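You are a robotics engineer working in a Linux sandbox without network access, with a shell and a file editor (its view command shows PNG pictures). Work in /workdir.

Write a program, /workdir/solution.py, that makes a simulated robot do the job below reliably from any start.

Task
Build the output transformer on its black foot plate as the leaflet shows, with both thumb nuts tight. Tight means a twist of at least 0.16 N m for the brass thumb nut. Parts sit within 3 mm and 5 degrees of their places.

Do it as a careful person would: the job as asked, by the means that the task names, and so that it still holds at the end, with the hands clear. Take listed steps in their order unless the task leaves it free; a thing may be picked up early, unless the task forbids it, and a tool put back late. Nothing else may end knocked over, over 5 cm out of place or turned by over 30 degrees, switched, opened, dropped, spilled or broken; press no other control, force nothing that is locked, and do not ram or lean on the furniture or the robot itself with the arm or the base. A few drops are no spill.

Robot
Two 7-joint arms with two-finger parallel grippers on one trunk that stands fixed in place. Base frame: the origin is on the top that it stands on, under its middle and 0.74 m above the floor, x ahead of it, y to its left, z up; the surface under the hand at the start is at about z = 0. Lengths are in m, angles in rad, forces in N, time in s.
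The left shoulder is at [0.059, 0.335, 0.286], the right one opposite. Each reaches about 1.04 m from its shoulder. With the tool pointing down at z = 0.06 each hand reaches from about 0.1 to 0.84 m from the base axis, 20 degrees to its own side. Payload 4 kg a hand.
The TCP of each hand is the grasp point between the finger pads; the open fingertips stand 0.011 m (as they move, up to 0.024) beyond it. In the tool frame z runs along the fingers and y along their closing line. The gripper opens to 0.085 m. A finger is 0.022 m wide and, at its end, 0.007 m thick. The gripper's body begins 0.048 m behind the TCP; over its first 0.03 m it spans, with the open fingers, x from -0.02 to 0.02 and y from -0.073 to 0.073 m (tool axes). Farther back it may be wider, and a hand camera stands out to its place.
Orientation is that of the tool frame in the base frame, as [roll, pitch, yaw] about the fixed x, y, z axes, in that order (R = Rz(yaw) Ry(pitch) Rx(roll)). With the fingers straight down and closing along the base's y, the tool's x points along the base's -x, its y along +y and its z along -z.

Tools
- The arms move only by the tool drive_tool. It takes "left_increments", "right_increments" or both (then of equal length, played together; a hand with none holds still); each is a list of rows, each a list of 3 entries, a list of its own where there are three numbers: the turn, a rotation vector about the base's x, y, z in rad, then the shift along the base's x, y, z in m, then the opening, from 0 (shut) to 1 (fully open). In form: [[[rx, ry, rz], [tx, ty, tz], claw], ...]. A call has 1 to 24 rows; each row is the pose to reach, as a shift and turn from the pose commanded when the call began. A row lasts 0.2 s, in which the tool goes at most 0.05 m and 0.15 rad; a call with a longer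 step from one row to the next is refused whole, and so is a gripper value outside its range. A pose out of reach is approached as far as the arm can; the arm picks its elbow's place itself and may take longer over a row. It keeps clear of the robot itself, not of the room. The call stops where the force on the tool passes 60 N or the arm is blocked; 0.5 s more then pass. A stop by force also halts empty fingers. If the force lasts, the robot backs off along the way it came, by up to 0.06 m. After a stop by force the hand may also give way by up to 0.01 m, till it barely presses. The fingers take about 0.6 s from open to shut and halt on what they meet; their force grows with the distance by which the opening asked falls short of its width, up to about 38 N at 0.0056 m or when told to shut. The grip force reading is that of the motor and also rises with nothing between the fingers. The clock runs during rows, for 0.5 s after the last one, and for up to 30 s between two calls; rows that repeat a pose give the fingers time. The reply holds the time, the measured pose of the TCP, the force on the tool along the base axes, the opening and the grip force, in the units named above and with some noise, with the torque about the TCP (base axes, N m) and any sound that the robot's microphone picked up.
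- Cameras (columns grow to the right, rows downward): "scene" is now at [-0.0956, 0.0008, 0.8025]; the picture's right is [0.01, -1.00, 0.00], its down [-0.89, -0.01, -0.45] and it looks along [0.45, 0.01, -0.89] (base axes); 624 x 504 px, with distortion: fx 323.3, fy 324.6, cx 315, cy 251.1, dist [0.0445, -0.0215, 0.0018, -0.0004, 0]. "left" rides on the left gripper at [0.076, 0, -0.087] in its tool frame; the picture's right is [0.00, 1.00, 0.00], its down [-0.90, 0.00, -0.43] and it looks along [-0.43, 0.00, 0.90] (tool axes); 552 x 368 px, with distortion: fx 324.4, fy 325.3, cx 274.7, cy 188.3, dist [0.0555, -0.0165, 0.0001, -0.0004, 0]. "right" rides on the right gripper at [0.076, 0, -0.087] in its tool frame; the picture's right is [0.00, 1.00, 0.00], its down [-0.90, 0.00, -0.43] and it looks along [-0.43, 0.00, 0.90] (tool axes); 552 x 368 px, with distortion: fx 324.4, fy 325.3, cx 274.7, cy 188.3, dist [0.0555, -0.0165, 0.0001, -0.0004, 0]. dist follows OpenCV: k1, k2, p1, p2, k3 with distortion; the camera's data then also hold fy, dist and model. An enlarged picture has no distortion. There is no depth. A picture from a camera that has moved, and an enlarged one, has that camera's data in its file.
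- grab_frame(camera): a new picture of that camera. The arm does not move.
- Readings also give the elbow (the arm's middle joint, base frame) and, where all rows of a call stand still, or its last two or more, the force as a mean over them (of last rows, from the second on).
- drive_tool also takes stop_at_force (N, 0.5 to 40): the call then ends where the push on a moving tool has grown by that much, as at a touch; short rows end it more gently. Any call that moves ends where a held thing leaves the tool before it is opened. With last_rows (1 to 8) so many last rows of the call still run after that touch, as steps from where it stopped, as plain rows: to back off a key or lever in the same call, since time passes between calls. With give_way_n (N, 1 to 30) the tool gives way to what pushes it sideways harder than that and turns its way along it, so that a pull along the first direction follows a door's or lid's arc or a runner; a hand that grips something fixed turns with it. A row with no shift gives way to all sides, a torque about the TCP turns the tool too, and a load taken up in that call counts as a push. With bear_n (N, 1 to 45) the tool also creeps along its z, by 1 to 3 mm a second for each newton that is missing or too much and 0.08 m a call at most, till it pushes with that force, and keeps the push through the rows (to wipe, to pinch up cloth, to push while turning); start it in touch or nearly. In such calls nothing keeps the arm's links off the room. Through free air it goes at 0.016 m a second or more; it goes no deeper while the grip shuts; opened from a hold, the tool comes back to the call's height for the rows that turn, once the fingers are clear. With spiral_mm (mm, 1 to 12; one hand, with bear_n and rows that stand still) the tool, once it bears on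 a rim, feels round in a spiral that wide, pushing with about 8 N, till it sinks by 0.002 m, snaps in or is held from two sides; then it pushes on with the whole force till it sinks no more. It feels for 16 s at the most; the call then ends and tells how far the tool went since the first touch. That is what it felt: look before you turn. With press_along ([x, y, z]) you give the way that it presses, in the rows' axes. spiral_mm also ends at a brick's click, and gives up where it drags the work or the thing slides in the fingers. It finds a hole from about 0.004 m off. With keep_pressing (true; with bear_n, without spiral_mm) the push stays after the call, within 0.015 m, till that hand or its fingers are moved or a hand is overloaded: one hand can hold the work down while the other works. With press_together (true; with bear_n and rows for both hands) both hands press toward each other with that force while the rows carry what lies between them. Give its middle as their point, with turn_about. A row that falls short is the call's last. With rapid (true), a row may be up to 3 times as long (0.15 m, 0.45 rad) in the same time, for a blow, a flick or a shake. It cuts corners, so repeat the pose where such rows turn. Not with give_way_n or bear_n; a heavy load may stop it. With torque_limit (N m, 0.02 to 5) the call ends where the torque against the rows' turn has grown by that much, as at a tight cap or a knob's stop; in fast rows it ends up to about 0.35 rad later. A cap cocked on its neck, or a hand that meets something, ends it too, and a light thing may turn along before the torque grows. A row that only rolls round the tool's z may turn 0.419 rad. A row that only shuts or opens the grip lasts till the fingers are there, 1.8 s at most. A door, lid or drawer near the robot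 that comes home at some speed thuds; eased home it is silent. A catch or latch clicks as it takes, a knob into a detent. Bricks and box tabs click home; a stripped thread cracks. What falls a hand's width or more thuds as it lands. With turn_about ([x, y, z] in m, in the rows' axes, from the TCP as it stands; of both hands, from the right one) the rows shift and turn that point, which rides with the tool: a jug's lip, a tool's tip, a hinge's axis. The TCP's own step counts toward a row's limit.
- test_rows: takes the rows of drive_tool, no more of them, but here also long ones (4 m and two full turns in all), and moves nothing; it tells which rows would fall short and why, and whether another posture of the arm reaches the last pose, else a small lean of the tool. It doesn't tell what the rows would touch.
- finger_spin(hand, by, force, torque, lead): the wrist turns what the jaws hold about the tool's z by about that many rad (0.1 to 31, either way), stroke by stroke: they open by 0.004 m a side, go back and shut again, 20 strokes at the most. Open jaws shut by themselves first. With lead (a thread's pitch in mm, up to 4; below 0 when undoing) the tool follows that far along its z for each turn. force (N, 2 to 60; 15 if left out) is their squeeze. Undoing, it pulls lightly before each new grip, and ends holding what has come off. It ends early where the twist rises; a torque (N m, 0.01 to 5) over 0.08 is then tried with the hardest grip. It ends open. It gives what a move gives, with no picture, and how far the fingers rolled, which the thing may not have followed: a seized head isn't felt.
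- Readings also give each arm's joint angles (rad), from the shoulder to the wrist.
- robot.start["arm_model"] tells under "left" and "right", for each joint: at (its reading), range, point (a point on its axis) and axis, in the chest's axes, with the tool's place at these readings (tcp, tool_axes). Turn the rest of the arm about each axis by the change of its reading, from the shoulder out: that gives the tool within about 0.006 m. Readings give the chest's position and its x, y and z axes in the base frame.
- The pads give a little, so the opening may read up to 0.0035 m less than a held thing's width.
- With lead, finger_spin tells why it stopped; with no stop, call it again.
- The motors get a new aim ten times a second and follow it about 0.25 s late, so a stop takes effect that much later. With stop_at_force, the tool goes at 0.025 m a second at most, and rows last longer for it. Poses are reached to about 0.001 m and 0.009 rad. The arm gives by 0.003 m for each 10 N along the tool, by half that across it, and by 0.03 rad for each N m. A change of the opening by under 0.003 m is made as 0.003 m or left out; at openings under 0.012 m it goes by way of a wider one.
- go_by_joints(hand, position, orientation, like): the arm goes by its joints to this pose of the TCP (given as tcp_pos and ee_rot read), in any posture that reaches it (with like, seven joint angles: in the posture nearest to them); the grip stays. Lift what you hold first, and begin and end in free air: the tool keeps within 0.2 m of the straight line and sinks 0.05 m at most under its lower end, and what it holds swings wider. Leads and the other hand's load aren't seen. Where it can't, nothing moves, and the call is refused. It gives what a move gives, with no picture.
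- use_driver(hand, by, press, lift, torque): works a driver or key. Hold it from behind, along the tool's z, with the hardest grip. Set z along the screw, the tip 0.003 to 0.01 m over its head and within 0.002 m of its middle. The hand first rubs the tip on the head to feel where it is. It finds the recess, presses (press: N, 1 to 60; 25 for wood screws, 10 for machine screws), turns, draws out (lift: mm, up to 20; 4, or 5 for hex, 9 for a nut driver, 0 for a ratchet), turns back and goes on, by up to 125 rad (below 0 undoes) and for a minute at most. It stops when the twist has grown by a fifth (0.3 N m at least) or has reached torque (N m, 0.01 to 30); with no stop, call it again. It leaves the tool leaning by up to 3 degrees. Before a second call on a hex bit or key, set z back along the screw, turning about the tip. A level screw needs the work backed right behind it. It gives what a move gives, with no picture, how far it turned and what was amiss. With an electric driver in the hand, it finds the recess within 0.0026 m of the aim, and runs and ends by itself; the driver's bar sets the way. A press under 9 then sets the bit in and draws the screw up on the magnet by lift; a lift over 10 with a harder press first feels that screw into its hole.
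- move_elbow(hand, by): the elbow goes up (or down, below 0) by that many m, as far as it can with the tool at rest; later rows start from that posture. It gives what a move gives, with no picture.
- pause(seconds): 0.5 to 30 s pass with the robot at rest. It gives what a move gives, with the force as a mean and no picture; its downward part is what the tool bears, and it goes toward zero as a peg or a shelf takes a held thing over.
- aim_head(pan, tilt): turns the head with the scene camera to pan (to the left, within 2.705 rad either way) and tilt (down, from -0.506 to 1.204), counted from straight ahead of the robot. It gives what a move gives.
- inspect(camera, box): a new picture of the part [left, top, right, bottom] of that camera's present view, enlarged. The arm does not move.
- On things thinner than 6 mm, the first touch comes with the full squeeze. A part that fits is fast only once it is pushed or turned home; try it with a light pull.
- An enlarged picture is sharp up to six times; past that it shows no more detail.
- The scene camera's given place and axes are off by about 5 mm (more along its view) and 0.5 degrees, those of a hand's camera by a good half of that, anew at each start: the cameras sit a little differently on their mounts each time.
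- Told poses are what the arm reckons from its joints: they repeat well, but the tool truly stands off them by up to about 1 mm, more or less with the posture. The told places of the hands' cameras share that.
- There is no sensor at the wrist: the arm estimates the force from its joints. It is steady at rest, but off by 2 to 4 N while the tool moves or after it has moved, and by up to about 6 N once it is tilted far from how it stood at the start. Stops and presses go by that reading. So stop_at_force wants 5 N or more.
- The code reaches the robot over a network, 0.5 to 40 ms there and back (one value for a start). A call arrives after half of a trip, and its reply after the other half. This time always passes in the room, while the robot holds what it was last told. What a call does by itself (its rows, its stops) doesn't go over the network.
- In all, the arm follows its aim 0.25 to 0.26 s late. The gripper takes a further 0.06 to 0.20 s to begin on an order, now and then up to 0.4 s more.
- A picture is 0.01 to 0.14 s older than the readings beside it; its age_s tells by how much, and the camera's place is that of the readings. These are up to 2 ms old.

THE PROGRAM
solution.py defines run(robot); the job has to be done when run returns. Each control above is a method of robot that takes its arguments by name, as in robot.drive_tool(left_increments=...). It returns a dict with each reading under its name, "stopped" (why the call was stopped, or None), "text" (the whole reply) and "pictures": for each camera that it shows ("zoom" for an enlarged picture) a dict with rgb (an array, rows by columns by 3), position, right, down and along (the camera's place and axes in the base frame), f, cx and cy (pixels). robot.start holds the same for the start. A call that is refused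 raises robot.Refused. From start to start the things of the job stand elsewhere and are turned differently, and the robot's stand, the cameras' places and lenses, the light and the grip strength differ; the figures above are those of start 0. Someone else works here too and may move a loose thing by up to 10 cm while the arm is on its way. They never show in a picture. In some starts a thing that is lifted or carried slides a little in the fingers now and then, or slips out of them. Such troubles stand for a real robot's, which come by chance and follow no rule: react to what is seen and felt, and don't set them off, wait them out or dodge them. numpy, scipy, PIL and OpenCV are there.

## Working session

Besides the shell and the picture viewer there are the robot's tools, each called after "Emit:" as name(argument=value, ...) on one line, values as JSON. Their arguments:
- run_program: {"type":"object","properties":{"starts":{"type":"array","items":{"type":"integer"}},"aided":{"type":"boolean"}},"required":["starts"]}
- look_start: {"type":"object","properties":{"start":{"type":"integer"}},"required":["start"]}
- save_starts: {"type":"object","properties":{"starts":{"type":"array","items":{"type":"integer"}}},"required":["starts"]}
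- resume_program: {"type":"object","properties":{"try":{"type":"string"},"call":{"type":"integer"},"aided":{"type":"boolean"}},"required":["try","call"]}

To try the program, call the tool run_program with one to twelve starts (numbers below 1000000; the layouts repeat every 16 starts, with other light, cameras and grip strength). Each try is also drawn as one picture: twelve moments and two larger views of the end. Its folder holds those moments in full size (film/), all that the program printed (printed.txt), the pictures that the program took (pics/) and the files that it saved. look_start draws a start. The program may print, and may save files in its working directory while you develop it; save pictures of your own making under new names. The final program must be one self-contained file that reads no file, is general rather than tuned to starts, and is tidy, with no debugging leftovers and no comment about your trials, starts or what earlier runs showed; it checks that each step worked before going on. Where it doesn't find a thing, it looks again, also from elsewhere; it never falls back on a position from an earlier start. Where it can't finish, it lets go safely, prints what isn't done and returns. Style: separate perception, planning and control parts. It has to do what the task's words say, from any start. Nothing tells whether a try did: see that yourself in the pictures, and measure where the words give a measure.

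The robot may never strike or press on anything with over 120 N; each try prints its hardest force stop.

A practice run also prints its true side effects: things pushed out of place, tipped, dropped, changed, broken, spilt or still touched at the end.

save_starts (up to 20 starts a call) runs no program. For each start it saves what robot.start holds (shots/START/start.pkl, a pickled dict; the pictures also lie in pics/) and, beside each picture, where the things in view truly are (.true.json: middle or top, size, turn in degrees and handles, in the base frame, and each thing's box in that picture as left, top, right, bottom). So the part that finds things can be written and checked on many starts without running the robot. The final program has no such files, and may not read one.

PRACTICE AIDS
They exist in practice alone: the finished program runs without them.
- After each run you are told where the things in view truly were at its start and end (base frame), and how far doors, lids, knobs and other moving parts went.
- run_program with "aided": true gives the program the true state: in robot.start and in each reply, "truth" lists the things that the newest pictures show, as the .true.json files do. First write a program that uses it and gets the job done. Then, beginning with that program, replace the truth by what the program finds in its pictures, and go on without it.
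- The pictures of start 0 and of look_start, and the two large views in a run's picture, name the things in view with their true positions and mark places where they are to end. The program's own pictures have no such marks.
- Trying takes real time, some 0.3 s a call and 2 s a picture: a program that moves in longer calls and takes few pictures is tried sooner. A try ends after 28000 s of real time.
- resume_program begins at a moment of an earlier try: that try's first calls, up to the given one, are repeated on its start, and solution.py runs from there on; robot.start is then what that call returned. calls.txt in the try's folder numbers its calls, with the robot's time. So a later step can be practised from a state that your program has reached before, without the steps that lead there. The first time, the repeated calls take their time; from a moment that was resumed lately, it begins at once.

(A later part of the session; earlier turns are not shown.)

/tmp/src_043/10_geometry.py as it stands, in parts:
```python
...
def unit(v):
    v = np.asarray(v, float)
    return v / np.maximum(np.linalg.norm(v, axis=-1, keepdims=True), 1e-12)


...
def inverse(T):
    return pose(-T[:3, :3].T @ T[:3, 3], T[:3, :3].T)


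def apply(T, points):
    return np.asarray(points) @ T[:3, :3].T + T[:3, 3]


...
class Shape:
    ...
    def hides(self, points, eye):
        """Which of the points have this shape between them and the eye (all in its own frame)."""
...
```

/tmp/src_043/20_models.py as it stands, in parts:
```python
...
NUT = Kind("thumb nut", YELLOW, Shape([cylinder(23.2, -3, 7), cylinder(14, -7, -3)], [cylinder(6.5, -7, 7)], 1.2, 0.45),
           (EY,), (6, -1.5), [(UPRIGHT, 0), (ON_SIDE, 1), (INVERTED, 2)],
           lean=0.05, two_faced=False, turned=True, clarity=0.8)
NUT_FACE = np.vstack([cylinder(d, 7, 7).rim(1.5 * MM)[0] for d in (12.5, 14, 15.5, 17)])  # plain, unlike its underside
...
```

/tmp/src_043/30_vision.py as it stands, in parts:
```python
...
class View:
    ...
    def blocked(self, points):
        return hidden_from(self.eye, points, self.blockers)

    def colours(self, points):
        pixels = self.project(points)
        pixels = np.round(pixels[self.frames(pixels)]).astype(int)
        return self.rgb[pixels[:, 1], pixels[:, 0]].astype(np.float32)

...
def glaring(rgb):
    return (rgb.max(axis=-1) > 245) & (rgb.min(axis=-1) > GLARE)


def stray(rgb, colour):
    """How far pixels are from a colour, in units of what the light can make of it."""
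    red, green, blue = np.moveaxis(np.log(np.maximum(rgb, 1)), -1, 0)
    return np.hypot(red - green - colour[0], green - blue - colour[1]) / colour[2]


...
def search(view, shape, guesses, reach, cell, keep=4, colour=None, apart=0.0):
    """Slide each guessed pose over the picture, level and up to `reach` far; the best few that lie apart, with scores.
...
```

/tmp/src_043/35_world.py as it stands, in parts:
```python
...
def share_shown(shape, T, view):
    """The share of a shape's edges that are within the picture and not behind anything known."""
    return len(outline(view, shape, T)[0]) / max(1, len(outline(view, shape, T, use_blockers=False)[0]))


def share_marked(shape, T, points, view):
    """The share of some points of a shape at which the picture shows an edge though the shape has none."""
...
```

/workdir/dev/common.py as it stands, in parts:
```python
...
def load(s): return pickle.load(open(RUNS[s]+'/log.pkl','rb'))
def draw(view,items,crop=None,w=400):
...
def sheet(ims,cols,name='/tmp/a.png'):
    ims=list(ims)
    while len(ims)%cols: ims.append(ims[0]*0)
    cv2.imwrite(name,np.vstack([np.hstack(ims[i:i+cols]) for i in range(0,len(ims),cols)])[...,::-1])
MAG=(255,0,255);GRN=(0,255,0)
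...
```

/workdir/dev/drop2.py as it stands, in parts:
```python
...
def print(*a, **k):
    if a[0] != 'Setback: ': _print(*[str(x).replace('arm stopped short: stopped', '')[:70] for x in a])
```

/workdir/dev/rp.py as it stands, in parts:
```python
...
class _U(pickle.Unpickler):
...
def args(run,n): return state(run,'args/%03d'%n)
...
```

```bash
cd /workdir && cat src/45_planner.py
```

```text
TRAVEL_HEIGHT = 0.142  # of the lowest point of hand and load: over the studs and their nuts
SWEEP_HEIGHT = 0.1     # the least that is left of it where a route sags: over any loose part
READY = 0.06           # how far behind a grip the hand stops to look
FINGER_ROOM, PALM_ROOM, LINK_RADIUS = 1.0 * MM, 5 * MM, 0.055
RELEASE = 6 * MM       # how much wider than a part the jaws open to let go of it
STEEPEST, LEAST_BITE = 1.1, 2.6 * MM
MIDFIELD = (0.3, 0.0)  # where both arms reach best
WRIST_ROLL = 0.45      # the most that a straight move may roll the forearm; past that the arm swings its elbow out
APART = 0.08           # how far behind their meeting two hands wait
DETOUR = [0, -0.2, 0, 0, 0, 0, 0], [0.25, 0.25, 0, 0.3, 0.3, 0.3, 0.5]  # mean and spread of a detour's joint angles


def tool_down(yaw, lean=0.0):
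    return rot(EZ * yaw) @ np.diag([-1.0, 1.0, -1.0]) @ rot(EY * lean)


def backed_off(tool, distance):
    return shifted(tool, -distance * tool[:3, 2])


def lowest_point(tool, opening, load):
    shapes = [(fingers(opening), tool), (PALM, tool)] + ([(load.shape, tool @ load.T)] if load else [])
    return min((shape.skin @ T[2, :3]).min() + T[2, 3] for shape, T in shapes)


def aloft(tool, opening, load=None):
    """The tool's pose raised, if need be, to the height at which it travels."""
    return shifted(tool, EZ * max(0.0, TRAVEL_HEIGHT - lowest_point(tool, opening, load)))


def bite(part, tool, width):
    """How far the pads reach in over the sides of a part, or over the line along which they touch a round one."""
    if part.kind.turned:
        body = part.shape.solids[0]
        x, _, z = apply(inverse(tool) @ part.T, body.centre + body.heights(MM)[:, None] * EZ).T
        return np.minimum(PAD_WIDTH / 2 - np.abs(x), fingertip(width) - z).max()
    x, y, z = apply(inverse(tool) @ part.T, part.shape.skin).T
    return fingertip(width) - z[(np.abs(x) < PAD_WIDTH / 2) & (np.abs(y) > width / 2 - 1.5 * MM)].min(initial=1.0)


def opposite_grip(plate, tool, width):
    """The pose of a second tool that takes a held plate from its upper face, beside the fingers of the first."""
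    held_at = apply(inverse(plate) @ tool, EZ * fingertip(width))[0]
    R = np.diag([1.0, -1.0, -1.0]) if plate[:3, 0] @ tool[:3, 0] > 0 else np.diag([-1.0, 1.0, -1.0])
    return plate @ pose([held_at - math.copysign(PAD_WIDTH + 8 * MM, held_at), 0, fingertip(width) - 8 * MM], R)


def sweep_length(start, end):
    """About the longest way that a point of the arm goes between two postures."""
    return float(np.abs(end - start) @ [0.6, 0.6, 0.4, 0.5, 0.3, 0.3, 0.1])


class Grip:
    """A way to take a part: the arm, its tool's pose, the part's width there and how far the jaws open."""

    def __init__(self, arm, tool, width, opening, cost):
        self.arm, self.tool, self.width, self.opening, self.cost = arm, tool, width, opening, cost


class Placing:
    """A way to put a held part down: its pose there, and how far above that the fingers must let go."""

    def __init__(self, T, drop, cost):
        self.T, self.drop, self.cost = T, drop, cost


class Drag:
    """A way to draw a part along under the shut fingers: the arm, its tool's pose on the part, the part's pose after."""

    def __init__(self, arm, tool, goal):
        self.arm, self.tool, self.goal = arm, tool, goal


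@contextlib.contextmanager
def supposing(part, T):
    was, part.T = part.T, T
    try:
        yield
    finally:
        part.T = was


class Planner:
    """Chooses grips, places and routes that are within reach and clear of everything known."""

    def __init__(self, world, arms):
        self.world, self.arms, self.random = world, arms, np.random.default_rng(0)

    def other(self, arm):
        return self.arms[1 - self.arms.index(arm)]

    def hand_clear(self, tool, opening, besides=None, load=None, extra=0.0):
        shapes = [(fingers(opening), tool, FINGER_ROOM), (PALM, tool, PALM_ROOM)]
        if load:
            shapes.append((load.shape, tool @ load.T, FINGER_ROOM))
        return not any(collide(shape, T, thing.shape, thing.T,
                               room + thing.margin + (0 if thing in self.world.surfaces else extra))
                       for thing in self.world.things(besides) for shape, T, room in shapes)

    def links_clear(self, arm, joints):
        _, points, _ = arm.chain.forward(joints)
        shares = np.linspace(0, 1, 9)[:, None]
        links = np.vstack([points[1] + shares[3:] * (points[3] - points[1]), points[3] + shares * (points[5] - points[3])])
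        if np.linalg.norm(links[:, None] - self.other(arm).parked_points, axis=2).min() < LINK_RADIUS + 0.1:
            return False
        return not any(thing.shape.touches(apply(inverse(thing.T), links), LINK_RADIUS + thing.margin)
                       for thing in self.world.furniture)

    def posture(self, arm, *tools):
        """Joint angles for the first pose, if the arm can pass through all of them; else None."""
        path = []
        for tool in tools:
            path.append(arm.chain.solve(tool, path[-1] if path else None))
            if path[-1] is None or abs(path[-1][4] - path[0][4]) > WRIST_ROLL:
                return None
        return path[0] if all(self.links_clear(arm, joints) for joints in path) else None

    def effort(self, arm, start, joints):
        """A cost for a long way and for a posture near the arm's limits."""
        return 0.08 * np.abs(joints - start).max() + 2 * max(0.0, 0.25 - arm.chain.slack(joints))

    def line_clear(self, start, end, opening, besides=None, load=None):
        count = math.ceil(norm(end[:3, 3] - start[:3, 3]) / 0.015)
        return all(self.hand_clear(shifted(start, (end[:3, 3] - start[:3, 3]) * (i + 1) / count), opening, besides, load)
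                   for i in range(count))

    def choose_grip(self, part, seat, nearby=None):
        """A grip for building a part in, else for turning it nearer to upright, else for moving it; or None.

        An arm that is nearby already is preferred, and so is a grip unlike those that have failed.
        """
        choices = [(self.arms, part.failed_grips)] + [(self.arms, [])] * bool(part.failed_grips)
        for arms, shunned in [([nearby], part.failed_grips)] * bool(nearby) + choices:
            grip = (self.plan(arms, part, [seat], part.kind.lean, shunned)
                    or self.plan(arms, part, self.resting_places(part), STEEPEST, shunned)
                    or self.plan(arms, part, self.resting_places(part, as_it_is=True), STEEPEST, shunned))
            if grip:
                return grip
        return None

    def leads_on(self, part, seat):
        """Whether a part that lies like this can be built in or, if it isn't upright, be turned nearer to that."""
        if part.kind.turns_left(part.T):
            return self.plan(self.arms, part, self.resting_places(part), STEEPEST, ()) is not None
        return self.plan(self.arms, part, [seat], part.kind.lean, ()) is not None

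    def way_station(self, arm, seat):
        """A way to lay the held part down, if possible such that it can be taken on from there; or None."""
        part, found = Part(arm.load.kind, arm.tool @ arm.load.T), []
        for as_it_is, most_drop in ((False, 9), (True, 30)):
            for _, goals in itertools.groupby(self.resting_places(part, as_it_is), lambda T: tuple(T[:2, 3])):
                placings = self.placings(arm, arm.joints, part, arm.load.T, arm.load_width, goals, STEEPEST + 0.2, most_drop)
                for placing in itertools.islice(placings, 3):
                    if any(np.allclose(part.kind.nearest(placing.T, other.T), other.T, atol=0.01) for other in found):
                        continue
                    if self.route(arm, aloft(placing.T @ inverse(arm.load.T), arm.opening, arm.load)):
                        if self.leads_on(Part(part.kind, placing.T), seat):
                            return placing
                        found.append(placing)
            if found:
                return min(found, key=lambda placing: placing.cost + self.random.uniform(0, 0.5))
        return None

    def plan(self, arms, part, goals, lean, shunned):
        """The best grip from which the part can be put at one of the goals, or None."""
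        best = None
        for cost, R, width in sorted(self.orientations(part, goals, lean), key=lambda item: item[0]):
            if best and cost + 0.15 >= best.cost:
                break
            for arm in arms:
                if any(g.arm is arm and norm(rotvec(g.tool[:3, :3].T @ R)) < 0.2 for g in shunned):
                    continue
                for grip, joints in itertools.islice(self.grips(arm, part, R, width), 3):
                    grip.cost += cost
                    if best and grip.cost >= best.cost:
                        break
                    placing = next(self.placings(arm, joints, part, inverse(grip.tool) @ part.T, width, goals, lean, 6), None)
                    if placing:
                        grip.cost += placing.cost
                        best = grip if best is None or grip.cost < best.cost else best
                        break
        return best

    @staticmethod
    def orientations(part, goals, lean):
        """The tool's orientations with the pads flat on the part, each with a cost for leaning and the width."""
        kind, R = part.kind, part.T[:3, :3]
        downs = np.unique(np.reshape([-(goal @ S)[2, :3] for goal in goals for S in kind.symmetries], (-1, 3)).round(3), axis=0)
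        if kind.turned:
            across = np.cross(EZ, R[:, 2]) if abs(R[2, 2]) < 0.995 else np.cross(EX, R[:, 2])
            closings = [(rot(R[:, 2] * a) @ unit(across), kind.size[1]) for a in np.radians(np.arange(0, 360, 15))]
            closings += [(s * R[:, 2], kind.size[2]) for s in SIDES if kind.rolls(part.T)]
        else:
            closings = [(s * R @ axis, kind.size @ axis) for axis in kind.closings for s in SIDES]
        for y, width in closings:
            square = R[:, 2] if abs(R[:, 2] @ y) < 0.5 else R[:, 1]
            for angle in np.radians(np.arange(0, 360, 7.5)):
                z = rot(y * angle) @ square
                taking, giving = angle_between(z, -EZ), math.acos(min((downs @ (R.T @ z)).max(initial=-1), 1))
                if taking < STEEPEST and giving < lean:
                    yield 1.5 * taking ** 2 + 1.5 * giving ** 2 + 2 * giving, np.column_stack([np.cross(y, z), y, z]), width

    def grips(self, arm, part, R, width):
        """Grips in that orientation that are clear and within reach, the deepest and most central first."""
        depths, offsets = part.kind.depths, [R[:, 0] * x * MM for x in (0, -4, 4, -8, 8)]
        if part.kind.marks:
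            offsets += [part.T[:3, 0] * x * MM for x in (-20, 20, -32, 32)]
        if part.kind is NUT and R[:, 2] @ part.T[:3, 2] < -0.99:
            depths, offsets = SPIN_DEPTHS, offsets[:1]
        if part.kind is CLAMP and R[:, 2] @ part.T[:3, 2] > 0:
            depths = depths - LIP_HEIGHT
        middle = pose(part.T[:3, 3] - R[:, 2] * (fingertip(width) - depths[0]), R)
        ready = backed_off(middle, READY)
        joints = self.posture(arm, aloft(ready, FULL_OPENING), ready, middle)
        if joints is None or not self.hand_clear(ready, width, part):
            return
        hidden = hidden_from(apply(ready, arm.mount[:3, 3]), apply(part.T, part.shape.inside[:20]), self.world.blockers(part))
        options = [(2 * hidden.mean() + 0.2 * k + 50 * norm(offset) + c, R[:, 2] * (depth - depths[0]) + offset, gap, extra)
                   for k, depth in enumerate(depths) for offset in offsets
                   for gap, extra, c in ((12 * MM, 5 * MM, 0), (10 * MM, 0, 0.4), (5 * MM, 0, 1.0))]
        for cost, shift, gap, extra in sorted(options, key=lambda item: item[0]):
            tool, opening = shifted(middle, shift), min(width + gap, FULL_OPENING)
            if part.kind.turned and bite(part, tool, width) < LEAST_BITE:
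                continue
            if not (self.hand_clear(tool, width, part) and self.hand_clear(tool, opening, part, extra=extra)):
                continue
            ready, lifted = backed_off(tool, READY), aloft(tool, width, Thing(part.shape, inverse(tool) @ part.T))
            if (self.posture(arm, aloft(ready, opening), ready, tool, lifted) is not None
                    and self.line_clear(tool, ready, opening, part) and self.line_clear(tool, lifted, width, part)
                    and self.line_clear(ready, aloft(ready, opening), opening, part)):
                yield Grip(arm, tool, width, opening, cost + self.effort(arm, arm.joints, joints)), joints

    def placings(self, arm, joints, part, hold, width, goals, lean, most_drop=9):
        """The ways to put a part, held like that, at one of the goals; the best first."""
        options = []
        for T in (goal @ S for goal in goals for S in part.kind.symmetries):
            tool = T @ inverse(hold)
            guess = arm.chain.first_guess(tool) if tilt_of(tool) < lean else None
            if guess is not None:
                options.append((self.effort(arm, joints, guess) + 3 * tilt_of(tool) ** 2, T, tool))
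        for cost, T, tool in sorted(options, key=lambda item: item[0])[:32]:
            high = aloft(tool, width, Thing(part.shape, hold))
            reached = self.posture(arm, high, tool)
            if reached is None or arm.chain.slack(reached) < 0.08:
                continue
            for drop in np.arange(most_drop + 1) * MM:
                low = shifted(tool, EZ * drop)
                if self.hand_clear(low, width, part) and self.hand_clear(low, width + RELEASE, part):
                    if self.line_clear(low, high, width + RELEASE, part):
                        yield Placing(T, drop, cost + 30 * drop)
                    break

    def resting_places(self, part, as_it_is=False):
        """Poses on free, level spots in front of the arms, in which the part lies nearer to upright or as it is."""
        kind, world = part.kind, self.world
        wanted = max(0, kind.turns_left(part.T) - 1)
        rests = [part.T[:3, :3]] if as_it_is else [rest for rest, turns in kind.rests if turns == wanted]
        radius = max(np.linalg.norm(kind.shape.skin @ rest[:2].T, axis=1).max() for rest in rests)
        spots = grid(np.arange(0.12, 0.53, 0.01), np.arange(-0.3, 0.41, 0.01), [0.0])
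        beyond = world.beyond_board(spots)
        spots[:, 2] = (beyond < 0) * BOARD_TOP * MM
        room = np.min([thing.shape.distance(apply(inverse(thing.T), spots + EZ * z)) - thing.margin
                       for thing in world.things(part) if thing not in world.surfaces for z in (0.01, 0.06)], axis=0) - radius
        appeal = np.minimum(room, 0.06) - 0.15 * np.linalg.norm(spots[:, :2] - MIDFIELD, axis=1)
        usable = (room > 0.012) & (np.abs(beyond) > radius + 4 * MM)
        chosen = []
        for spot in spots[usable][np.argsort(-appeal[usable])]:
            if len(chosen) < 5 and all(norm(spot - other) > 0.08 for other in chosen):
                chosen.append(spot)
        spins = [0.0] if kind.turned and abs(rests[0][2, 2]) > 0.99 else np.arange(0, 2 * math.pi, math.pi / 4)
        return [lying(kind, rot(EZ * spin) @ rest, spot, spot[2]) for spot in chosen for rest in rests for spin in spins]

    def meeting(self, giver):
        """A pose in which an arm holds its plate out, in free air, for the other hand to take; or None."""
        taker, load, options = self.other(giver), giver.load, []
        way = unit(taker.chain.shoulder - giver.chain.shoulder)
        for x, y, z, roll in grid((0.4, 0.5), (0, 0.06, 0.12), (0.28, 0.38), np.arange(8) * math.pi / 4):
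            plate = pose([x, y, z], swing(EZ, way) @ rot(EZ * roll))
            giving = plate @ inverse(load.T)
            hands = (giver, giving, load), (taker, opposite_grip(plate, giving, giver.load_width), None)
            postures = [self.posture(arm, backed_off(tool, APART), tool) for arm, tool, _ in hands]
            if all(q is not None for q in postures) and all(
                    self.hand_clear(backed_off(tool, back), FULL_OPENING, load=held, extra=0.02)
                    for _, tool, held in hands for back in (0, APART)):
                options.append((sum(self.effort(arm, arm.joints, q) for arm, q in zip((giver, taker), postures)) + z, giving))
        return min(options, key=lambda item: item[0], default=(0, None))[1]

    def choose_drag(self, part, seat):
        """A way to draw a part that can't be gripped to where it can; or None."""
        touches = sorted(self.touches(part), key=lambda item: item[0])
        for goal in itertools.islice(self.drag_goals(part), 20):
            shift = goal[:3, 3] - part.T[:3, 3]
            drags = (Drag(arm, tool, goal) for _, arm, tool in touches
                     if self.posture(arm, tool, shifted(tool, shift), aloft(shifted(tool, shift), 0)) is not None
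                     and self.line_clear(tool, shifted(tool, shift), 0, part))
            drag = next(drags, None)
            with supposing(part, goal):
                if drag and self.choose_grip(part, seat):
                    return drag
        return None

    def touches(self, part):
        """Clear poses of the shut fingers on top of a part, each with its cost and its arm."""
        column = part.T[:3, 3] + np.arange(0, part.shape.reach, 0.5 * MM)[:, None] * EZ
        inside = np.min([solid.distance(apply(inverse(part.T), column)) for solid in part.shape.solids], axis=0) < 0
        top = column[np.flatnonzero(inside).max(initial=0)]
        manners = [(np.zeros(3), x * MM) for x in (0, -6, 6)]
        manners += [(rot(EZ * a) @ EX * lean, 0.0) for lean in (0.3, 0.6) for a in np.arange(8) * math.pi / 4]
        for arm, (lean, offset), yaw in itertools.product(self.arms, manners, np.arange(8) * math.pi / 4):
            tool = pose(top, rot(lean) @ tool_down(yaw)) @ pose([offset, 0, -fingertip(0)])
            tool = shifted(tool, EZ * (top[2] - lowest_point(tool, 0, None)))
            joints = self.posture(arm, aloft(tool, 0), tool)
            if joints is not None and self.hand_clear(tool, 0, part) and self.line_clear(tool, aloft(tool, 0), 0, part):
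                yield self.effort(arm, arm.joints, joints) + 2 * norm(lean) + 80 * abs(offset), arm, tool

    def drag_goals(self, part):
        """Level poses to which a part can slide without pushing anything or climbing the board; the best first."""
        world, R, goals = self.world, part.kind.squared(part.T[:3, :3]), []
        others = [thing for thing in world.things(part) if thing not in world.surfaces]

        def level_at(point):
            T = lying(part.kind, R, point, world.ground(point))
            skin = apply(T, part.shape.skin)
            rooms = [thing.shape.distance(apply(inverse(thing.T), skin)).min() - thing.margin for thing in others]
            return T, np.array(rooms), world.beyond_board(skin)

        least = np.minimum(0.0, level_at(part.T[:3, 3])[1] - 1.5 * MM)
        from_board = world.beyond_board(apply(part.T, part.shape.skin)).min() < -1.5 * MM
        for bearing in heading(world.board.T) + np.arange(16) * math.pi / 8:
            for distance in np.arange(0.01, 0.27, 0.01):
                T, rooms, beyond = level_at(part.T[:3, 3] + rot(EZ * bearing) @ EX * distance)
                if (rooms < np.minimum(least, distance / 4 - 8 * MM)).any() or (beyond.min() < -1.5 * MM and not from_board):
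                    break
                if distance > 0.025 and (beyond.min() > -1.5 * MM or beyond.max() < -3 * MM):
                    goals.append((min(rooms.min(), 0.03) - 0.2 * norm(T[:2, 3] - MIDFIELD) - 0.1 * distance, T))
        chosen = []
        for _, T in sorted(goals, key=lambda item: -item[0]):
            if all(norm(T[:3, 3] - other[:3, 3]) > 0.025 for other in chosen):
                chosen.append(T)
        return iter(chosen)

    def route(self, arm, tool):
        """Postures that take the arm to a pose without touching anything, the last being the goal; or None."""
        start, goal = arm.joints, arm.chain.solve(tool)
        if goal is None:
            return None
        for rise, pull in ((0, 0), (0.04, 0), (0.1, 0.04), (0.2, 0.08)):
            for vias in ([(start + goal) / 2], [start, goal]) if rise else ([],):
                path = [start] + [self.raised(arm, q, rise, pull) for q in vias] + [goal]
                if all(q is not None for q in path) and all(self.sweep_clear(arm, a, b) for a, b in zip(path, path[1:])):
                    return path[1:]
        return self.detour(arm, start, goal)

    def detour(self, arm, start, goal):
        """A route through random postures, grown from both ends until these meet; or None."""
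        trees = [[start]], [[goal]]
        for _ in range(150):
            via = start + self.random.uniform(-0.1, 1.1) * (goal - start) + self.random.normal(*DETOUR)
            if arm.chain.slack(via) > 0 and self.pose_clear(arm, via, 0.012):
                paths = [min(tree, key=lambda path: sweep_length(path[-1], via)) + [via] for tree in trees]
                joined = [self.sweep_clear(arm, *path[-2:]) for path in paths]
                if all(joined):
                    return self.shortened(arm, paths[0] + paths[1][-2::-1])
                for tree, path in itertools.compress(zip(trees, paths), joined):
                    tree.append(path)
        return None

    def shortened(self, arm, path):
        """The postures of a clear path after the first, less those that can be skipped."""
        skip = next((k for k in range(len(path) - 1, 1, -1) if self.sweep_clear(arm, path[0], path[k])), 1)
        return path[1:] if len(path) < 3 else [path[skip]] + self.shortened(arm, path[skip:])

    @staticmethod
    def raised(arm, joints, rise, pull):
        tool = arm.chain.forward(joints)[0]
        inward = (arm.chain.shoulder - tool[:3, 3]) * [1, 1, 0]
        return arm.chain.solve(shifted(tool, EZ * rise + unit(inward) * np.clip(norm(inward) - 0.3, 0, pull)), joints)

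    def pose_clear(self, arm, joints, extra):
        tool = arm.chain.forward(joints)[0]
        return (lowest_point(tool, arm.opening, arm.load) > SWEEP_HEIGHT and self.links_clear(arm, joints)
                and self.hand_clear(tool, arm.opening, load=arm.load, extra=extra))

    def sweep_clear(self, arm, start, end):
        length = sweep_length(start, end)
        shares = np.linspace(0, 1, math.ceil(length / 0.02) + 1)[1:-1]
        return all(self.pose_clear(arm, start + s * (end - start), min(0.012, 0.15 * length * min(s, 1 - s) - 0.004))
                   for s in self.random.permutation(shares))

    def vantage(self, arm, point, distance, yaws, leans):
        """The handiest clear pose from which the arm's camera sees a point from that far; or None."""
        options = []
        for yaw, lean in itertools.product(yaws, leans):
            R = tool_down(yaw, lean)
            sight = arm.mount[:3, 3] + distance * unit([-0.35, 0, 1])
            tool = aloft(pose(point - R @ sight, R), arm.opening)
            joints = self.posture(arm, tool)
            if joints is not None:
                slant = angle_between(apply(tool, arm.mount[:3, 3]) - point, EZ)
                options.append((self.effort(arm, arm.joints, joints) + 0.5 * slant ** 2, tool))
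        return next((tool for _, tool in sorted(options, key=lambda item: item[0])
                     if self.hand_clear(tool, arm.opening, extra=0.015)), None)

    def aside(self, arm, tool, bearing, distance=0.045):
        """A clear pose a little to the side of this one, for a view from another angle."""
        way = rot(EZ * bearing) @ unit(tool[:3, 1] * [1, 1, 0])
        return self.towards(arm, tool, way * distance, (1, -1, 0.45, -0.45))

    def towards(self, arm, tool, shift, shares=(1, 0.75, 0.5, 0.25)):
        """The pose shifted by the first of the shares of a shift that leaves the hand clear and within reach."""
        poses = (shifted(tool, shift * share) for share in shares)
        return next((T for T in poses if self.posture(arm, T) is not None
                     and self.hand_clear(T, FULL_OPENING, load=arm.load, extra=0.01)), tool)
```

```bash
cd /workdir && cat > /tmp/t1.py <<'E'
exec(open('/workdir/dev/rp.py').read())
ims=[]
for n in (92,95,96,102,122,123):
    name,a,k,r=args('043',n)
    kind,T,views,world=a[:4]; view=views[0]; fit=r
    points = apply(fit.T, kind.shape.inside); shown = points[~view.blocked(points)]; colours = view.colours(shown); g=glaring(colours); colours = colours[~g]
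    off=np.median(stray(colours, kind.colour)) - 1
    face = apply(fit.T, NUT_FACE[~NUT.shape.hides(NUT_FACE, apply(inverse(fit.T), view.eye))])
    print(n,fit.quality,fit.merit,'off',off,'marked',share_marked(NUT.shape, fit.T, face[~view.blocked(face)], view),len(face),share_shown(kind.shape,fit.T,view), fit.T[:3,2], unit(view.eye-fit.T[:3,3])@fit.T[:3,2])
    ims.append(draw(view,[(kind.shape,fit.T,MAG)],crop=1.5,w=480))
sheet(ims,3)
E
python /tmp/t1.py
```

```text
92 0.6455696202531646 0.8069620253164557 off -0.7405966 marked 0.0 0 1.0 [ 1.    0.04 -0.  ] -0.19848332116079198
95 0.8538461538461538 0.6134391 off 0.90773726 marked 0.0 124 1.0 [ 1.    0.02 -0.  ] 0.6894998929699733
96 0.9230769230769231 0.6007787 off 1.1077898 marked 0.0 124 1.0 [ 1.    0.02 -0.  ] 0.7861368637280727
102 0.9 0.6249447 off 1.0001106 marked 0.0 124 1.0 [ 1.    0.02 -0.  ] 0.7407822328202355
122 0.5985915492957746 0.7482394366197183 off -0.40101153 marked 0.0 124 1.0 [ 1.    0.02 -0.  ] 0.2317330576460525
123 0.9140625 0.57325864 off 1.138639 marked 0.0 124 1.0 [ 1.    0.02 -0.  ] 0.8887706620366993
```

View /tmp/a.png

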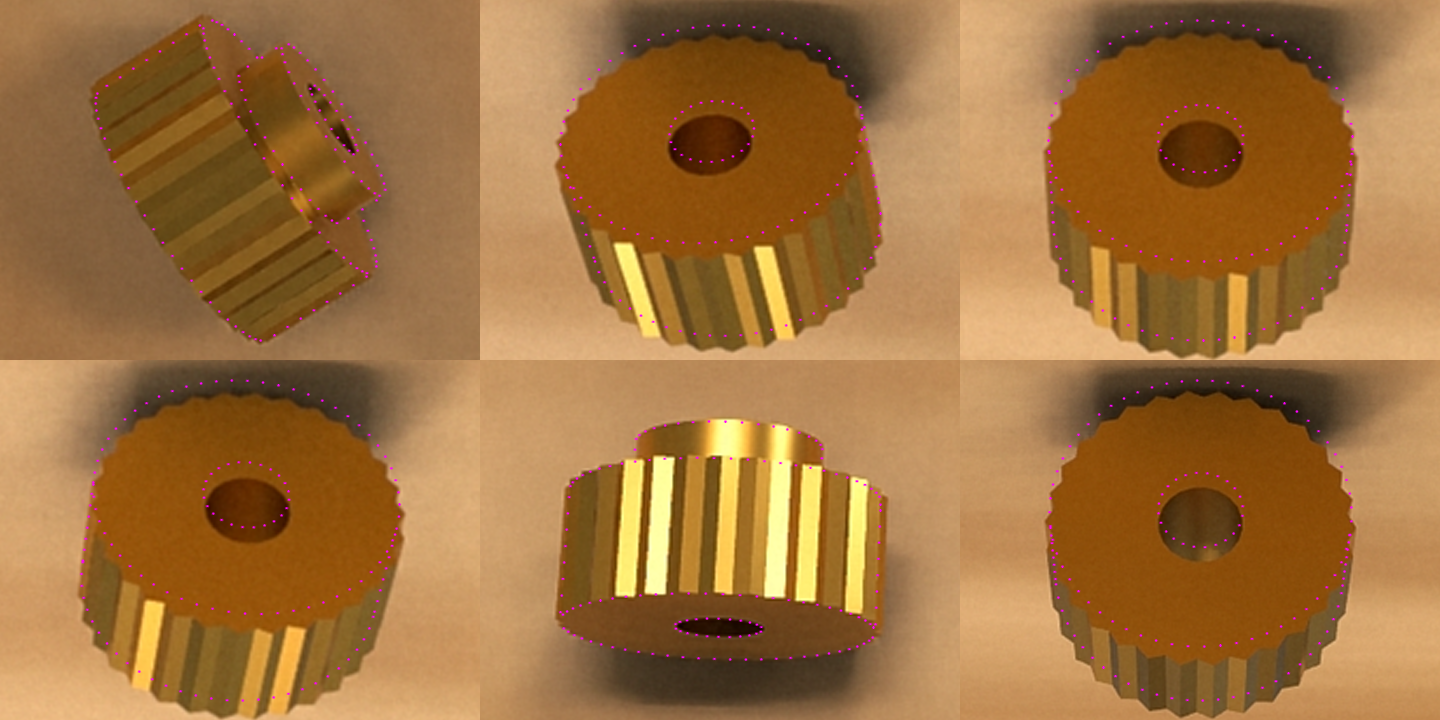

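```bash
cd /workdir && cat src/30_vision.py
```

```text
# ======================================================================================
# Perception: fitting a model's edges to pictures
# ======================================================================================

BINS = 8     # directions into which edges are sorted for a search
GLARE = 150  # how bright the weakest channel of a clipped pixel is when its colour is lost


def camera_pose(picture):
    axes = np.column_stack([picture["right"], picture["down"], picture["along"]])
    return pose(picture["position"], Rotation.from_matrix(axes).as_matrix())


def hidden_from(eye, points, blockers):
    """Which of the points lie behind one of the blockers, each a shape with its pose."""
    hidden = np.zeros(len(points), bool)
    rays = points - eye
    for shape, T in blockers:
        share = np.clip(rays @ (T[:3, 3] - eye) / (rays * rays).sum(axis=1), 0, 1)
        near = ~hidden & (np.linalg.norm(eye + share[:, None] * rays - T[:3, 3], axis=1) < shape.reach)
        if near.any():
            back = inverse(T)
            hidden[near] = shape.hides(apply(back, points[near]), apply(back, eye))
    return hidden


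class View:
    """A picture without distortion, its camera, and the known things that can hide others in it."""

    def __init__(self, picture, correction=np.eye(4), blockers=()):
        rgb = np.ascontiguousarray(picture["rgb"], np.uint8)
        self.f, self.centre = picture["f"], np.array([picture["cx"], picture["cy"]])
        self.size = np.array(rgb.shape[1::-1])
        if picture.get("dist") is not None:
            wanted = np.array([[self.f, 0, self.centre[0]], [0, self.f, self.centre[1]], [0, 0, 1]])
            given = wanted.copy()
            given[1, 1] = picture["fy"]
            maps = cv2.initUndistortRectifyMap(given, np.array(picture["dist"]), None, wanted,
                                               tuple(self.size.tolist()), cv2.CV_32FC1)
            rgb = cv2.remap(rgb, *maps, cv2.INTER_CUBIC, borderMode=cv2.BORDER_REPLICATE)
        self.rgb = rgb
        self.gain = 150 / max(np.percentile(rgb[::4, ::4].mean(axis=2), 75), 40)
        self.told = camera_pose(picture)
        self.camera = self.told @ correction
        self.blockers, self.slop = list(blockers), 0.2 * MM
        self.unexplained = np.ones(rgb.shape[:2], np.uint8)

    @property
    def eye(self):
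        return self.camera[:3, 3]

    def relative_to(self, T):
        """The same picture, with all places reckoned in the frame T."""
        view, back = copy.copy(self), inverse(T)
        view.camera, view.blockers = back @ self.camera, [(shape, back @ P) for shape, P in self.blockers]
        return view

    def without(self, known):
        """The same picture, with known things taken as hiding others and left out of searches."""
        view = copy.copy(self)
        view.blockers, view.unexplained = self.blockers + list(known), self.unexplained.copy()
        for shape, T in view.blockers:
            for solid in (solid for solid in shape.solids if solid.outlined):
                rim = solid.rim(3 * MM)
                points = apply(T, np.vstack([rim[0] + 2 * MM * rim[1] + s * solid.half[2] * EZ for s in SIDES]))
                if self.depth(points).min() > 0.02:
                    cv2.fillConvexPoly(view.unexplained, cv2.convexHull(self.project(points).astype(np.int32)), 0)
        return view

    def project(self, points):
        c = (np.asarray(points) - self.eye) @ self.camera[:3, :3]
        return c[..., :2] / np.maximum(c[..., 2:], 0.01) * self.f + self.centre

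    def depth(self, points):
        return np.maximum((np.asarray(points) - self.eye) @ self.camera[:3, 2], 0.01)

    def scale(self, point):
        """Pixels per metre at that point."""
        return self.f / float(self.depth(point))

    def on_plane(self, pixels, z):
        pixels = np.asarray(pixels, float)
        rays = np.concatenate([(pixels - self.centre) / self.f, np.ones_like(pixels[..., :1])], axis=-1)
        rays = rays @ self.camera[:3, :3].T
        toward = math.copysign(1, z - self.eye[2])
        return self.eye + rays * abs(z - self.eye[2]) / np.maximum(toward * rays[..., 2:], 0.05)

    def frames(self, pixels, margin=2):
        return ((pixels >= margin) & (pixels <= self.size - 1 - margin)).all(axis=-1)

    def blocked(self, points):
        return hidden_from(self.eye, points, self.blockers)

    def colours(self, points):
        pixels = self.project(points)
        pixels = np.round(pixels[self.frames(pixels)]).astype(int)
        return self.rgb[pixels[:, 1], pixels[:, 0]].astype(np.float32)

    def smoothed(self, sigma):
        return self.blurred(max(0, round(2 * math.log2(sigma / 0.8))))

    @functools.lru_cache(12)
    def blurred(self, level):
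        return cv2.GaussianBlur(self.rgb * np.float32(self.gain), (0, 0), 0.8 * 2 ** (level / 2))

    def size_in(self, cell):
        """The picture's size in cells of about that many pixels."""
        cell = 2 ** (max(0, round(3 * math.log2(cell))) / 3)
        return tuple(np.maximum(np.round(self.size / cell).astype(int), 8).tolist())

    def shrunk(self, size):
        return cv2.resize(self.blurred(0), size, interpolation=cv2.INTER_AREA)

    @functools.lru_cache(4)
    def edge_maps(self, size, faintest):
        """For each cell of the picture shrunk to that size: how well an edge of each direction is borne out."""
        small = self.shrunk(size)
        gx, gy = (cv2.Sobel(small, cv2.CV_32F, *order) / 8 for order in ((1, 0), (0, 1)))
        c, s = (gx * gx - gy * gy).sum(axis=2), 2 * (gx * gy).sum(axis=2)
        energy = np.hypot(c, s) + 1e-6
        strength = energy / (energy + max(faintest, 12 * np.median(energy)))
        strength *= cv2.resize(self.unexplained.astype(np.float32), size, interpolation=cv2.INTER_AREA)
        maps = []
        for k in range(BINS):
            agree = (1 + (c * math.cos(2 * math.pi * k / BINS) + s * math.sin(2 * math.pi * k / BINS)) / energy) / 2
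            maps.append(cv2.GaussianBlur((strength * agree ** 6).astype(np.float32), (0, 0), 0.9))
        return np.array(maps) - 0.5 * np.mean(maps, axis=0)

    @functools.lru_cache(4)
    def colour_map(self, size, colour):
        """For each cell of the picture shrunk to that size: how like the colour it is. Glare tells nothing."""
        small = self.shrunk(size)
        return np.where(glaring(small / self.gain), 0.7, 1 / (1 + stray(small, colour) ** 6)).astype(np.float32)


def glaring(rgb):
    return (rgb.max(axis=-1) > 245) & (rgb.min(axis=-1) > GLARE)


def stray(rgb, colour):
    """How far pixels are from a colour, in units of what the light can make of it."""
    red, green, blue = np.moveaxis(np.log(np.maximum(rgb, 1)), -1, 0)
    return np.hypot(red - green - colour[0], green - blue - colour[1]) / colour[2]


def outline(view, shape, T, use_blockers=True):
    """The edge points of a shape that a view shows: in the base frame, as pixels, and their normals."""
    points, tangents = shape.edges_seen_from(apply(inverse(T), view.eye))
    points, tangents = apply(T, points), tangents @ T[:3, :3].T
    pixels = view.project(points)
    along = view.project(points + 0.1 * MM * tangents) - pixels
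    keep = np.linalg.norm(along, axis=1) > 0.25 * 0.1 * MM * view.f / view.depth(points)
    if use_blockers:
        keep &= view.frames(pixels, 3)
        keep[keep] = ~view.blocked(points[keep])
    along = unit(along[keep])
    return points[keep], pixels[keep], np.column_stack([-along[:, 1], along[:, 0]])


def nearest_edges(view, pixels, normals, reach, grain):
    """How far along each normal (pixels) the likeliest edge of the picture lies; nan where there is none."""
    spacing = max(0.5, reach / 10, grain)
    image = view.smoothed(max(0.8, spacing))
    count = math.ceil(reach / spacing)
    steps = np.arange(-count - 2, count + 3) * spacing
    along = np.column_stack([normals[:, 1], -normals[:, 0]]) * max(1.5, 2 * spacing)
    lines = []
    for side in (-1, 0, 1):
        at = (pixels[:, None] + side * along[:, None] + steps[:, None] * normals[:, None]).astype(np.float32)
        lines.append(cv2.remap(image, at[..., 0], at[..., 1], cv2.INTER_CUBIC, borderMode=cv2.BORDER_REPLICATE))
    profile = sum(lines) / 3
    slope = np.linalg.norm(profile[:, 2:] - profile[:, :-2], axis=2)
    across = np.linalg.norm(lines[2] - lines[0], axis=2)[:, 2:-2] * spacing / max(1.5, 2 * spacing)
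    before, here, after = slope[:, :-2], slope[:, 1:-1], slope[:, 2:]
    floor = 3.0 * max(1.0, math.sqrt(spacing / 0.5))
    peaks = (here >= before) & (here > after) & (here > floor) & (here > 2 * across)
    merit = peaks * here / (here + 4 * floor) * np.exp(-(steps[2:-2] / reach) ** 2)
    rows, best = np.arange(len(pixels)), merit.argmax(axis=1)
    a, b, c = before[rows, best], here[rows, best], after[rows, best]
    offsets = steps[2:-2][best] + 0.5 * spacing * (a - c) / np.minimum(a - 2 * b + c, -1e-6)
    return np.where(merit[rows, best] > 0, offsets, np.nan)


def claimed_by_another(pixels, normals, offsets, gap):
    """Which of the edges found lie nearer to another edge of the model than to their own."""
    found = pixels + np.nan_to_num(offsets)[:, None] * normals
    along = np.column_stack([normals[:, 1], -normals[:, 0]])
    off = np.abs(found @ normals.T - (pixels * normals).sum(axis=1))
    beside = np.abs(found @ along.T - (pixels * along).sum(axis=1)) < gap
    rival = beside & (np.abs(normals @ normals.T) > 0.95) & (off < 0.7 * np.abs(offsets)[:, None] - 0.3)
    return rival.any(axis=1)


class Fit:
    """A pose that was found, the share of the model's edges (its ends above all) that bear it out, and how sure it is."""

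    def __init__(self, T, quality, information):
        self.T, self.quality, self.information, self.merit = T, quality, information, None


def spread(shift, lift, tip, spin):
    """Standard deviations of a pose: level shift, height, tilt and heading."""
    return np.array([shift, shift, lift, tip, tip, spin])


def refine(shape, T, views, sigma, reach=2.5 * MM, finest=0.4 * MM):
    """Draw the shape's edges on to those of the pictures, near the pose T. Each camera may be a little off."""
    expected, slips = T, np.zeros((len(views), 3))
    rounds = max(2, math.ceil(math.log(reach / finest) / math.log(1.45)))
    weights = np.diag(np.r_[sigma, np.repeat([view.slop for view in views], 3)] ** -2.0)
    step = np.zeros(len(weights))
    for now in [*np.geomspace(reach, finest, rounds), finest, finest]:
        step *= 0.15 / max(0.15, norm(step[3:6]))
        T, slips = nudged(T, step[:6]), slips + step[6:].reshape(-1, 3)
        terms = [edge_terms(view, shape, shifted(T, slip), now) for view, slip in zip(views, slips)]
        J, errors, limits, noise = [np.concatenate(column) for column in zip(*terms)]
        owners = np.repeat(np.eye(len(views)), [len(term[0]) for term in terms], axis=0)
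        J = np.hstack([J, (owners[:, :, None] * J[:, None, :3]).reshape(len(J), slips.size)])
        errors = np.nan_to_num(errors, nan=1.0)
        pull, step = weights @ np.r_[difference(expected, T), -slips.ravel()], np.zeros(len(weights))
        for _ in range(4):
            trust = np.maximum(1 - ((errors - J @ step) / limits) ** 2, 0) ** 2
            weighted = J.T * trust / noise ** 2
            information = weighted @ J
            step = np.linalg.solve(information + weights, weighted @ errors + pull)
    borne_out = np.abs(errors) < 0.6 * limits
    quality, ends = borne_out.sum() / max(len(J), 1), np.abs(J[:, :3] @ T[:3, 0]) > 0.6
    if ends.sum() > 15:
        quality = min(quality, borne_out[ends].mean() + 0.35)
    return Fit(T, float(quality), information[:6, :6])


def edge_terms(view, shape, T, reach):
    """For each edge point in view: its motion with the pose, its error, the error's limit and its noise (m)."""
    points, pixels, normals = outline(view, shape, T)
    if not len(points):
        return np.zeros((0, 6)), np.zeros(0), np.zeros(0), np.zeros(0)
    scale = view.f / view.depth(points)
    typical = float(np.median(scale))
    limit = max(reach * typical, 1.5 * shape.grain * typical, 1.3)
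    offsets = nearest_edges(view, pixels, normals, limit, shape.grain * typical)
    offsets[claimed_by_another(pixels, normals, offsets, 0.55 * shape.step * typical)] = np.nan
    slant = (normals * (pixels - view.centre)).sum(axis=1) / view.f
    motion = np.column_stack([normals, -slant]) @ view.camera[:3, :3].T
    J = np.hstack([motion, np.cross(points - T[:3, 3], motion)])
    noise = math.hypot(0.2 / typical, 0.04 * MM) * math.sqrt(max(len(points), 20) / 10)
    return J, offsets / scale, limit / scale, np.full(len(points), noise)


def search(view, shape, guesses, reach, cell, keep=4, colour=None, apart=0.0):
    """Slide each guessed pose over the picture, level and up to `reach` far; the best few that lie apart, with scores.

    Given a colour, the shape must be filled with it, and its edges must be borne out both along and across.
    """
    scale = view.scale(guesses[0][:3, 3])
    size = view.size_in(cell * scale)
    maps = view.edge_maps(size, min(150.0, 20 * (cell / MM) ** 2))
    if colour:
        maps = np.concatenate([maps, view.colour_map(size, colour)[None]])
    shrink = size / view.size
    radius = math.ceil(reach * scale * shrink[0])
    maps = np.pad(maps, ((0, 0), (2 * radius, 2 * radius), (2 * radius, 2 * radius)))
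    windows = np.lib.stride_tricks.sliding_window_view(maps, (2 * radius + 1,) * 2, axis=(1, 2))

    def mean_under(pixels, layers, most):
        thin = slice(None, None, 1 + len(pixels) // most)
        cells = np.round((pixels[thin] + 0.5) * shrink - 0.5).astype(int) + radius
        near = ((cells >= 0) & (cells < windows.shape[2:0:-1])).all(axis=1)
        return windows[layers[thin][near], cells[near, 1], cells[near, 0]].sum(axis=0) / math.sqrt(max(1, near.sum() * len(near)))

    found = []
    for T in guesses:
        _, pixels, normals = outline(view, shape, T, use_blockers=False)
        angles = np.arctan2(normals[:, 1], normals[:, 0])
        layers = np.round(angles / math.pi * BINS).astype(int) % BINS
        if colour:
            lengthwise = np.cos(2 * angles - np.angle(np.exp(2j * angles).sum())) > 0
            along, across = (np.maximum(mean_under(pixels[which], layers[which], 70), 0) for which in (lengthwise, ~lengthwise))
            filled = mean_under(view.project(apply(T, shape.inside)), np.full(len(shape.inside), BINS), 23)
            scores = np.sqrt(along * across) * np.minimum(filled / 0.65, 1)
        else:
            scores = mean_under(pixels, layers, 150)
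        row, column = np.unravel_index(scores.argmax(), scores.shape)
        pixel = view.project(T[:3, 3]) + (np.array([column, row]) - radius) / shrink
        if scores[row, column] > 0:
            found.append((float(scores[row, column]), pose(view.on_plane(pixel, T[2, 3]), T[:3, :3])))
    best = []
    for score, T in sorted(found, key=lambda item: -item[0]):
        if len(best) < keep and all(norm(difference(T, other) * np.repeat([1, shape.reach], 3)) > apart for _, other in best):
            best.append((score, T))
    return best


def candidates(shape, guesses, views, sigma, reach, cell=1.0 * MM, keep=4, finest=0.4 * MM, colour=None):
    """The fits that a search from these guesses in the first view leads to."""
    leads = search(views[0], shape, guesses, reach, cell, keep, colour, 2.5 * cell) if guesses else []
    return [refine(shape, T, views, sigma, 2.5 * cell, finest) for _, T in leads]


def locate(*arguments, **options):
    """The best of the candidates, or None."""
    return max(candidates(*arguments, **options), key=lambda fit: fit.quality, default=None)


def calibrate(sightings):
    """A hand camera's true place on its mount, from fits of the foot plate seen from several sides."""
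    slop = np.diag(spread(0.25 * MM, 0.25 * MM, 0.001, 0.001) ** 2)
    whiten = [np.linalg.cholesky(np.linalg.inv(np.linalg.inv(fit.information + np.eye(6)) + slop)).T
              for _, fit in sightings]
    level = on_table(sightings[0][1].T)

    def misfit(x):
        correction, foot = pose(x[:3], rot(x[3:6])), nudged(level, x[6:])
        errors = [w @ difference(view.told @ correction @ inverse(view.camera) @ fit.T, foot)
                  for w, (view, fit) in zip(whiten, sightings)]
        return np.concatenate(errors + [x[:6] / spread(4 * MM, 7 * MM, 0.008, 0.008),
                                        x[6:] / spread(1, 0.7 * MM, 0.001, 1)])

    x = least_squares(misfit, np.zeros(12), x_scale=MM, loss="soft_l1", f_scale=2).x
    return pose(x[:3], rot(x[3:6])), nudged(level, x[6:])
```

```bash
cd /workdir && cat > /tmp/t1.py <<'E'
exec(open('/workdir/dev/rp.py').read())
import re
rows=[]
for d in sorted(glob.glob('/workdir/runs/04[0-4]_*')):
    if not os.path.exists(d+'/log.txt'): continue
    for l in open(d+'/log.txt'):
        m=re.search(r'follow #(\d+) q([\d.]+) m([\d.]+)',l)
        if not m or float(m[2])<0.6: continue
        f=d+'/args/%03d.pkl'%int(m[1])
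        if not os.path.exists(f): continue
        try: name,a,k,r=_U(open(f,'rb')).load()
        except Exception as e: continue
        kind,T,views,world=a[:4]; view=views[0]; fit=r
        points = apply(fit.T, kind.shape.inside); shown = points[~view.blocked(points)]; colours = view.colours(shown); g=glaring(colours); colours = colours[~g]
        if len(colours)<10: continue
        lg=np.log(np.maximum(colours,1)); 
        rows.append((kind.name,os.path.basename(d),int(m[1]),fit.quality,fit.merit,np.median(lg[:,0]-lg[:,1]),np.median(lg[:,1]-lg[:,2]),np.median(stray(colours,kind.colour)),fit.T[2,2]))
pickle.dump(rows,open('/tmp/col.pkl','wb'))
for k in sorted({r[0] for r in rows}):
    R=[r for r in rows if r[0]==k]; A=np.array([r[5:8] for r in R])
    print(k,len(R),np.percentile(A,[0,5,50,95,100],axis=0).T.round(2).tolist())
    for r in R:
        if r[7]>1.1: print('    ',r[1:3],np.array(r[3:]))
E
timeout 560 python /tmp/t1.py
```

```text
clamp 136 [[-0.1, -0.06, 0.02, 0.06, 0.07], [-0.02, -0.01, 0.05, 0.12, 0.14], [0.04, 0.1, 0.23, 0.45, 0.62]]
core 141 [[-0.16, -0.06, 0.02, 0.08, 0.17], [-0.05, -0.04, 0.02, 0.12, 0.17], [0.05, 0.16, 0.37, 0.63, 0.87]]
core bar 237 [[-0.09, -0.09, 0.0, 0.08, 0.11], [-0.07, -0.05, 0.01, 0.09, 0.31], [0.07, 0.19, 0.35, 0.68, 0.82]]
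red coil 244 [[0.6, 0.66, 0.97, 1.15, 1.19], [0.02, 0.06, 0.15, 0.23, 0.26], [0.11, 0.14, 0.31, 0.68, 0.84]]
spacer 334 [[-0.06, 0.0, 0.07, 0.12, 0.26], [-0.01, 0.05, 0.14, 0.18, 0.34], [0.02, 0.07, 0.27, 0.45, 1.22]]
     ('042_start44', 223) [0.87 0.86 0.26 0.33 1.22 1.  ]
     ('042_start44', 235) [0.94 0.95 0.24 0.34 1.21 1.  ]
terminal board 120 [[0.28, 0.3, 0.45, 0.54, 0.58], [0.17, 0.2, 0.34, 0.45, 0.54], [0.14, 0.19, 0.36, 0.72, 1.0]]
thumb nut 316 [[-0.11, 0.03, 0.28, 0.46, 0.59], [0.4, 0.65, 1.06, 1.92, 2.11], [0.07, 0.11, 0.22, 1.69, 2.14]]
     ('040_start32', 234) [0.91 1.04 0.03 0.54 1.2  0.99]
     ('040_start32', 235) [0.81 0.91 0.02 0.54 1.21 0.99]
     ('040_start39', 244) [0.77 0.79 0.04 0.47 1.36 1.  ]
     ('041_start41', 258) [0.7  0.75 0.08 0.51 1.26 1.  ]
     ('041_start41', 285) [0.94 0.87 0.44 1.88 1.61 0.  ]
     ('041_start41', 289) [ 0.93  0.87  0.45  1.85  1.56 -0.  ]
     ('041_start41', 290) [ 0.91  0.79  0.45  1.92  1.68 -0.  ]
     ('041_start41', 291) [ 0.92  0.79  0.45  1.93  1.7  -0.  ]
     ('041_start42', 231) [0.84 0.97 0.05 0.56 1.18 1.  ]
     ('041_start43', 225) [0.83 0.9  0.05 0.5  1.27 1.  ]
     ('041_start47', 244) [ 0.88  0.97  0.    0.66  1.2  -0.  ]
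     ('041_start47', 245) [ 0.91  1.   -0.07  0.62  1.26 -0.  ]
     ('041_start47', 247) [ 0.92  0.6   0.53  2.11  2.09 -0.  ]
     ('041_start47', 248) [1.   0.35 0.5  1.97 1.81 0.  ]
     ('041_start47', 258) [ 0.94  0.69  0.53  2.04  1.96 -0.  ]
     ('041_start47', 259) [ 0.95  0.77  0.52  1.98  1.83 -0.  ]
     ('041_start47', 260) [ 0.76  0.53  0.51  2.    1.86 -0.  ]
     ('041_start48', 218) [0.93 1.02 0.07 0.48 1.29 0.97]
     ('041_start48', 219) [0.9  1.12 0.06 0.49 1.28 0.99]
     ('041_start48', 220) [0.81 1.01 0.06 0.49 1.28 0.99]
     ('042_start50', 299) [0.82 0.95 0.   0.58 1.16 1.  ]
     ('042_start51', 251) [0.6  0.55 0.21 0.4  1.4  0.11]
     ('042_start51', 255) [ 0.82  0.6   0.47  1.98  1.85 -0.76]
     ('042_start51', 256) [ 0.84  0.78  0.45  1.81  1.5  -0.75]
     ('042_start51', 257) [ 0.81  0.78  0.46  1.81  1.47 -0.75]
     ('042_start51', 258) [ 0.81  0.75  0.46  1.83  1.53 -0.75]
     ('043_start44', 95) [ 0.85  0.61  0.57  2.    1.91 -0.  ]
     ('043_start44', 96) [ 0.92  0.6   0.57  2.1   2.11 -0.  ]
     ('043_start44', 101) [ 0.85  0.61  0.57  2.    1.91 -0.  ]
     ('043_start44', 102) [ 0.9   0.62  0.57  2.04  2.   -0.  ]
     ('043_start44', 107) [ 0.85  0.61  0.57  1.99  1.89 -0.  ]
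     ('043_start44', 108) [ 0.9   0.63  0.57  2.04  1.98 -0.  ]
     ('043_start44', 116) [ 0.84  0.62  0.56  1.97  1.86 -0.  ]
     ('043_start44', 117) [ 0.91  0.64  0.57  2.05  2.   -0.  ]
     ('043_start44', 123) [ 0.91  0.57  0.59  2.11  2.14 -0.  ]
washer 336 [[-0.1, -0.08, -0.04, 0.01, 0.03], [0.06, 0.07, 0.16, 0.22, 0.24], [0.17, 0.21, 0.38, 0.5, 0.54]]
yellow coil 105 [[0.1, 0.17, 0.23, 0.29, 0.3], [0.71, 0.75, 1.09, 1.37, 1.44], [0.15, 0.17, 0.34, 0.73, 0.83]]
```

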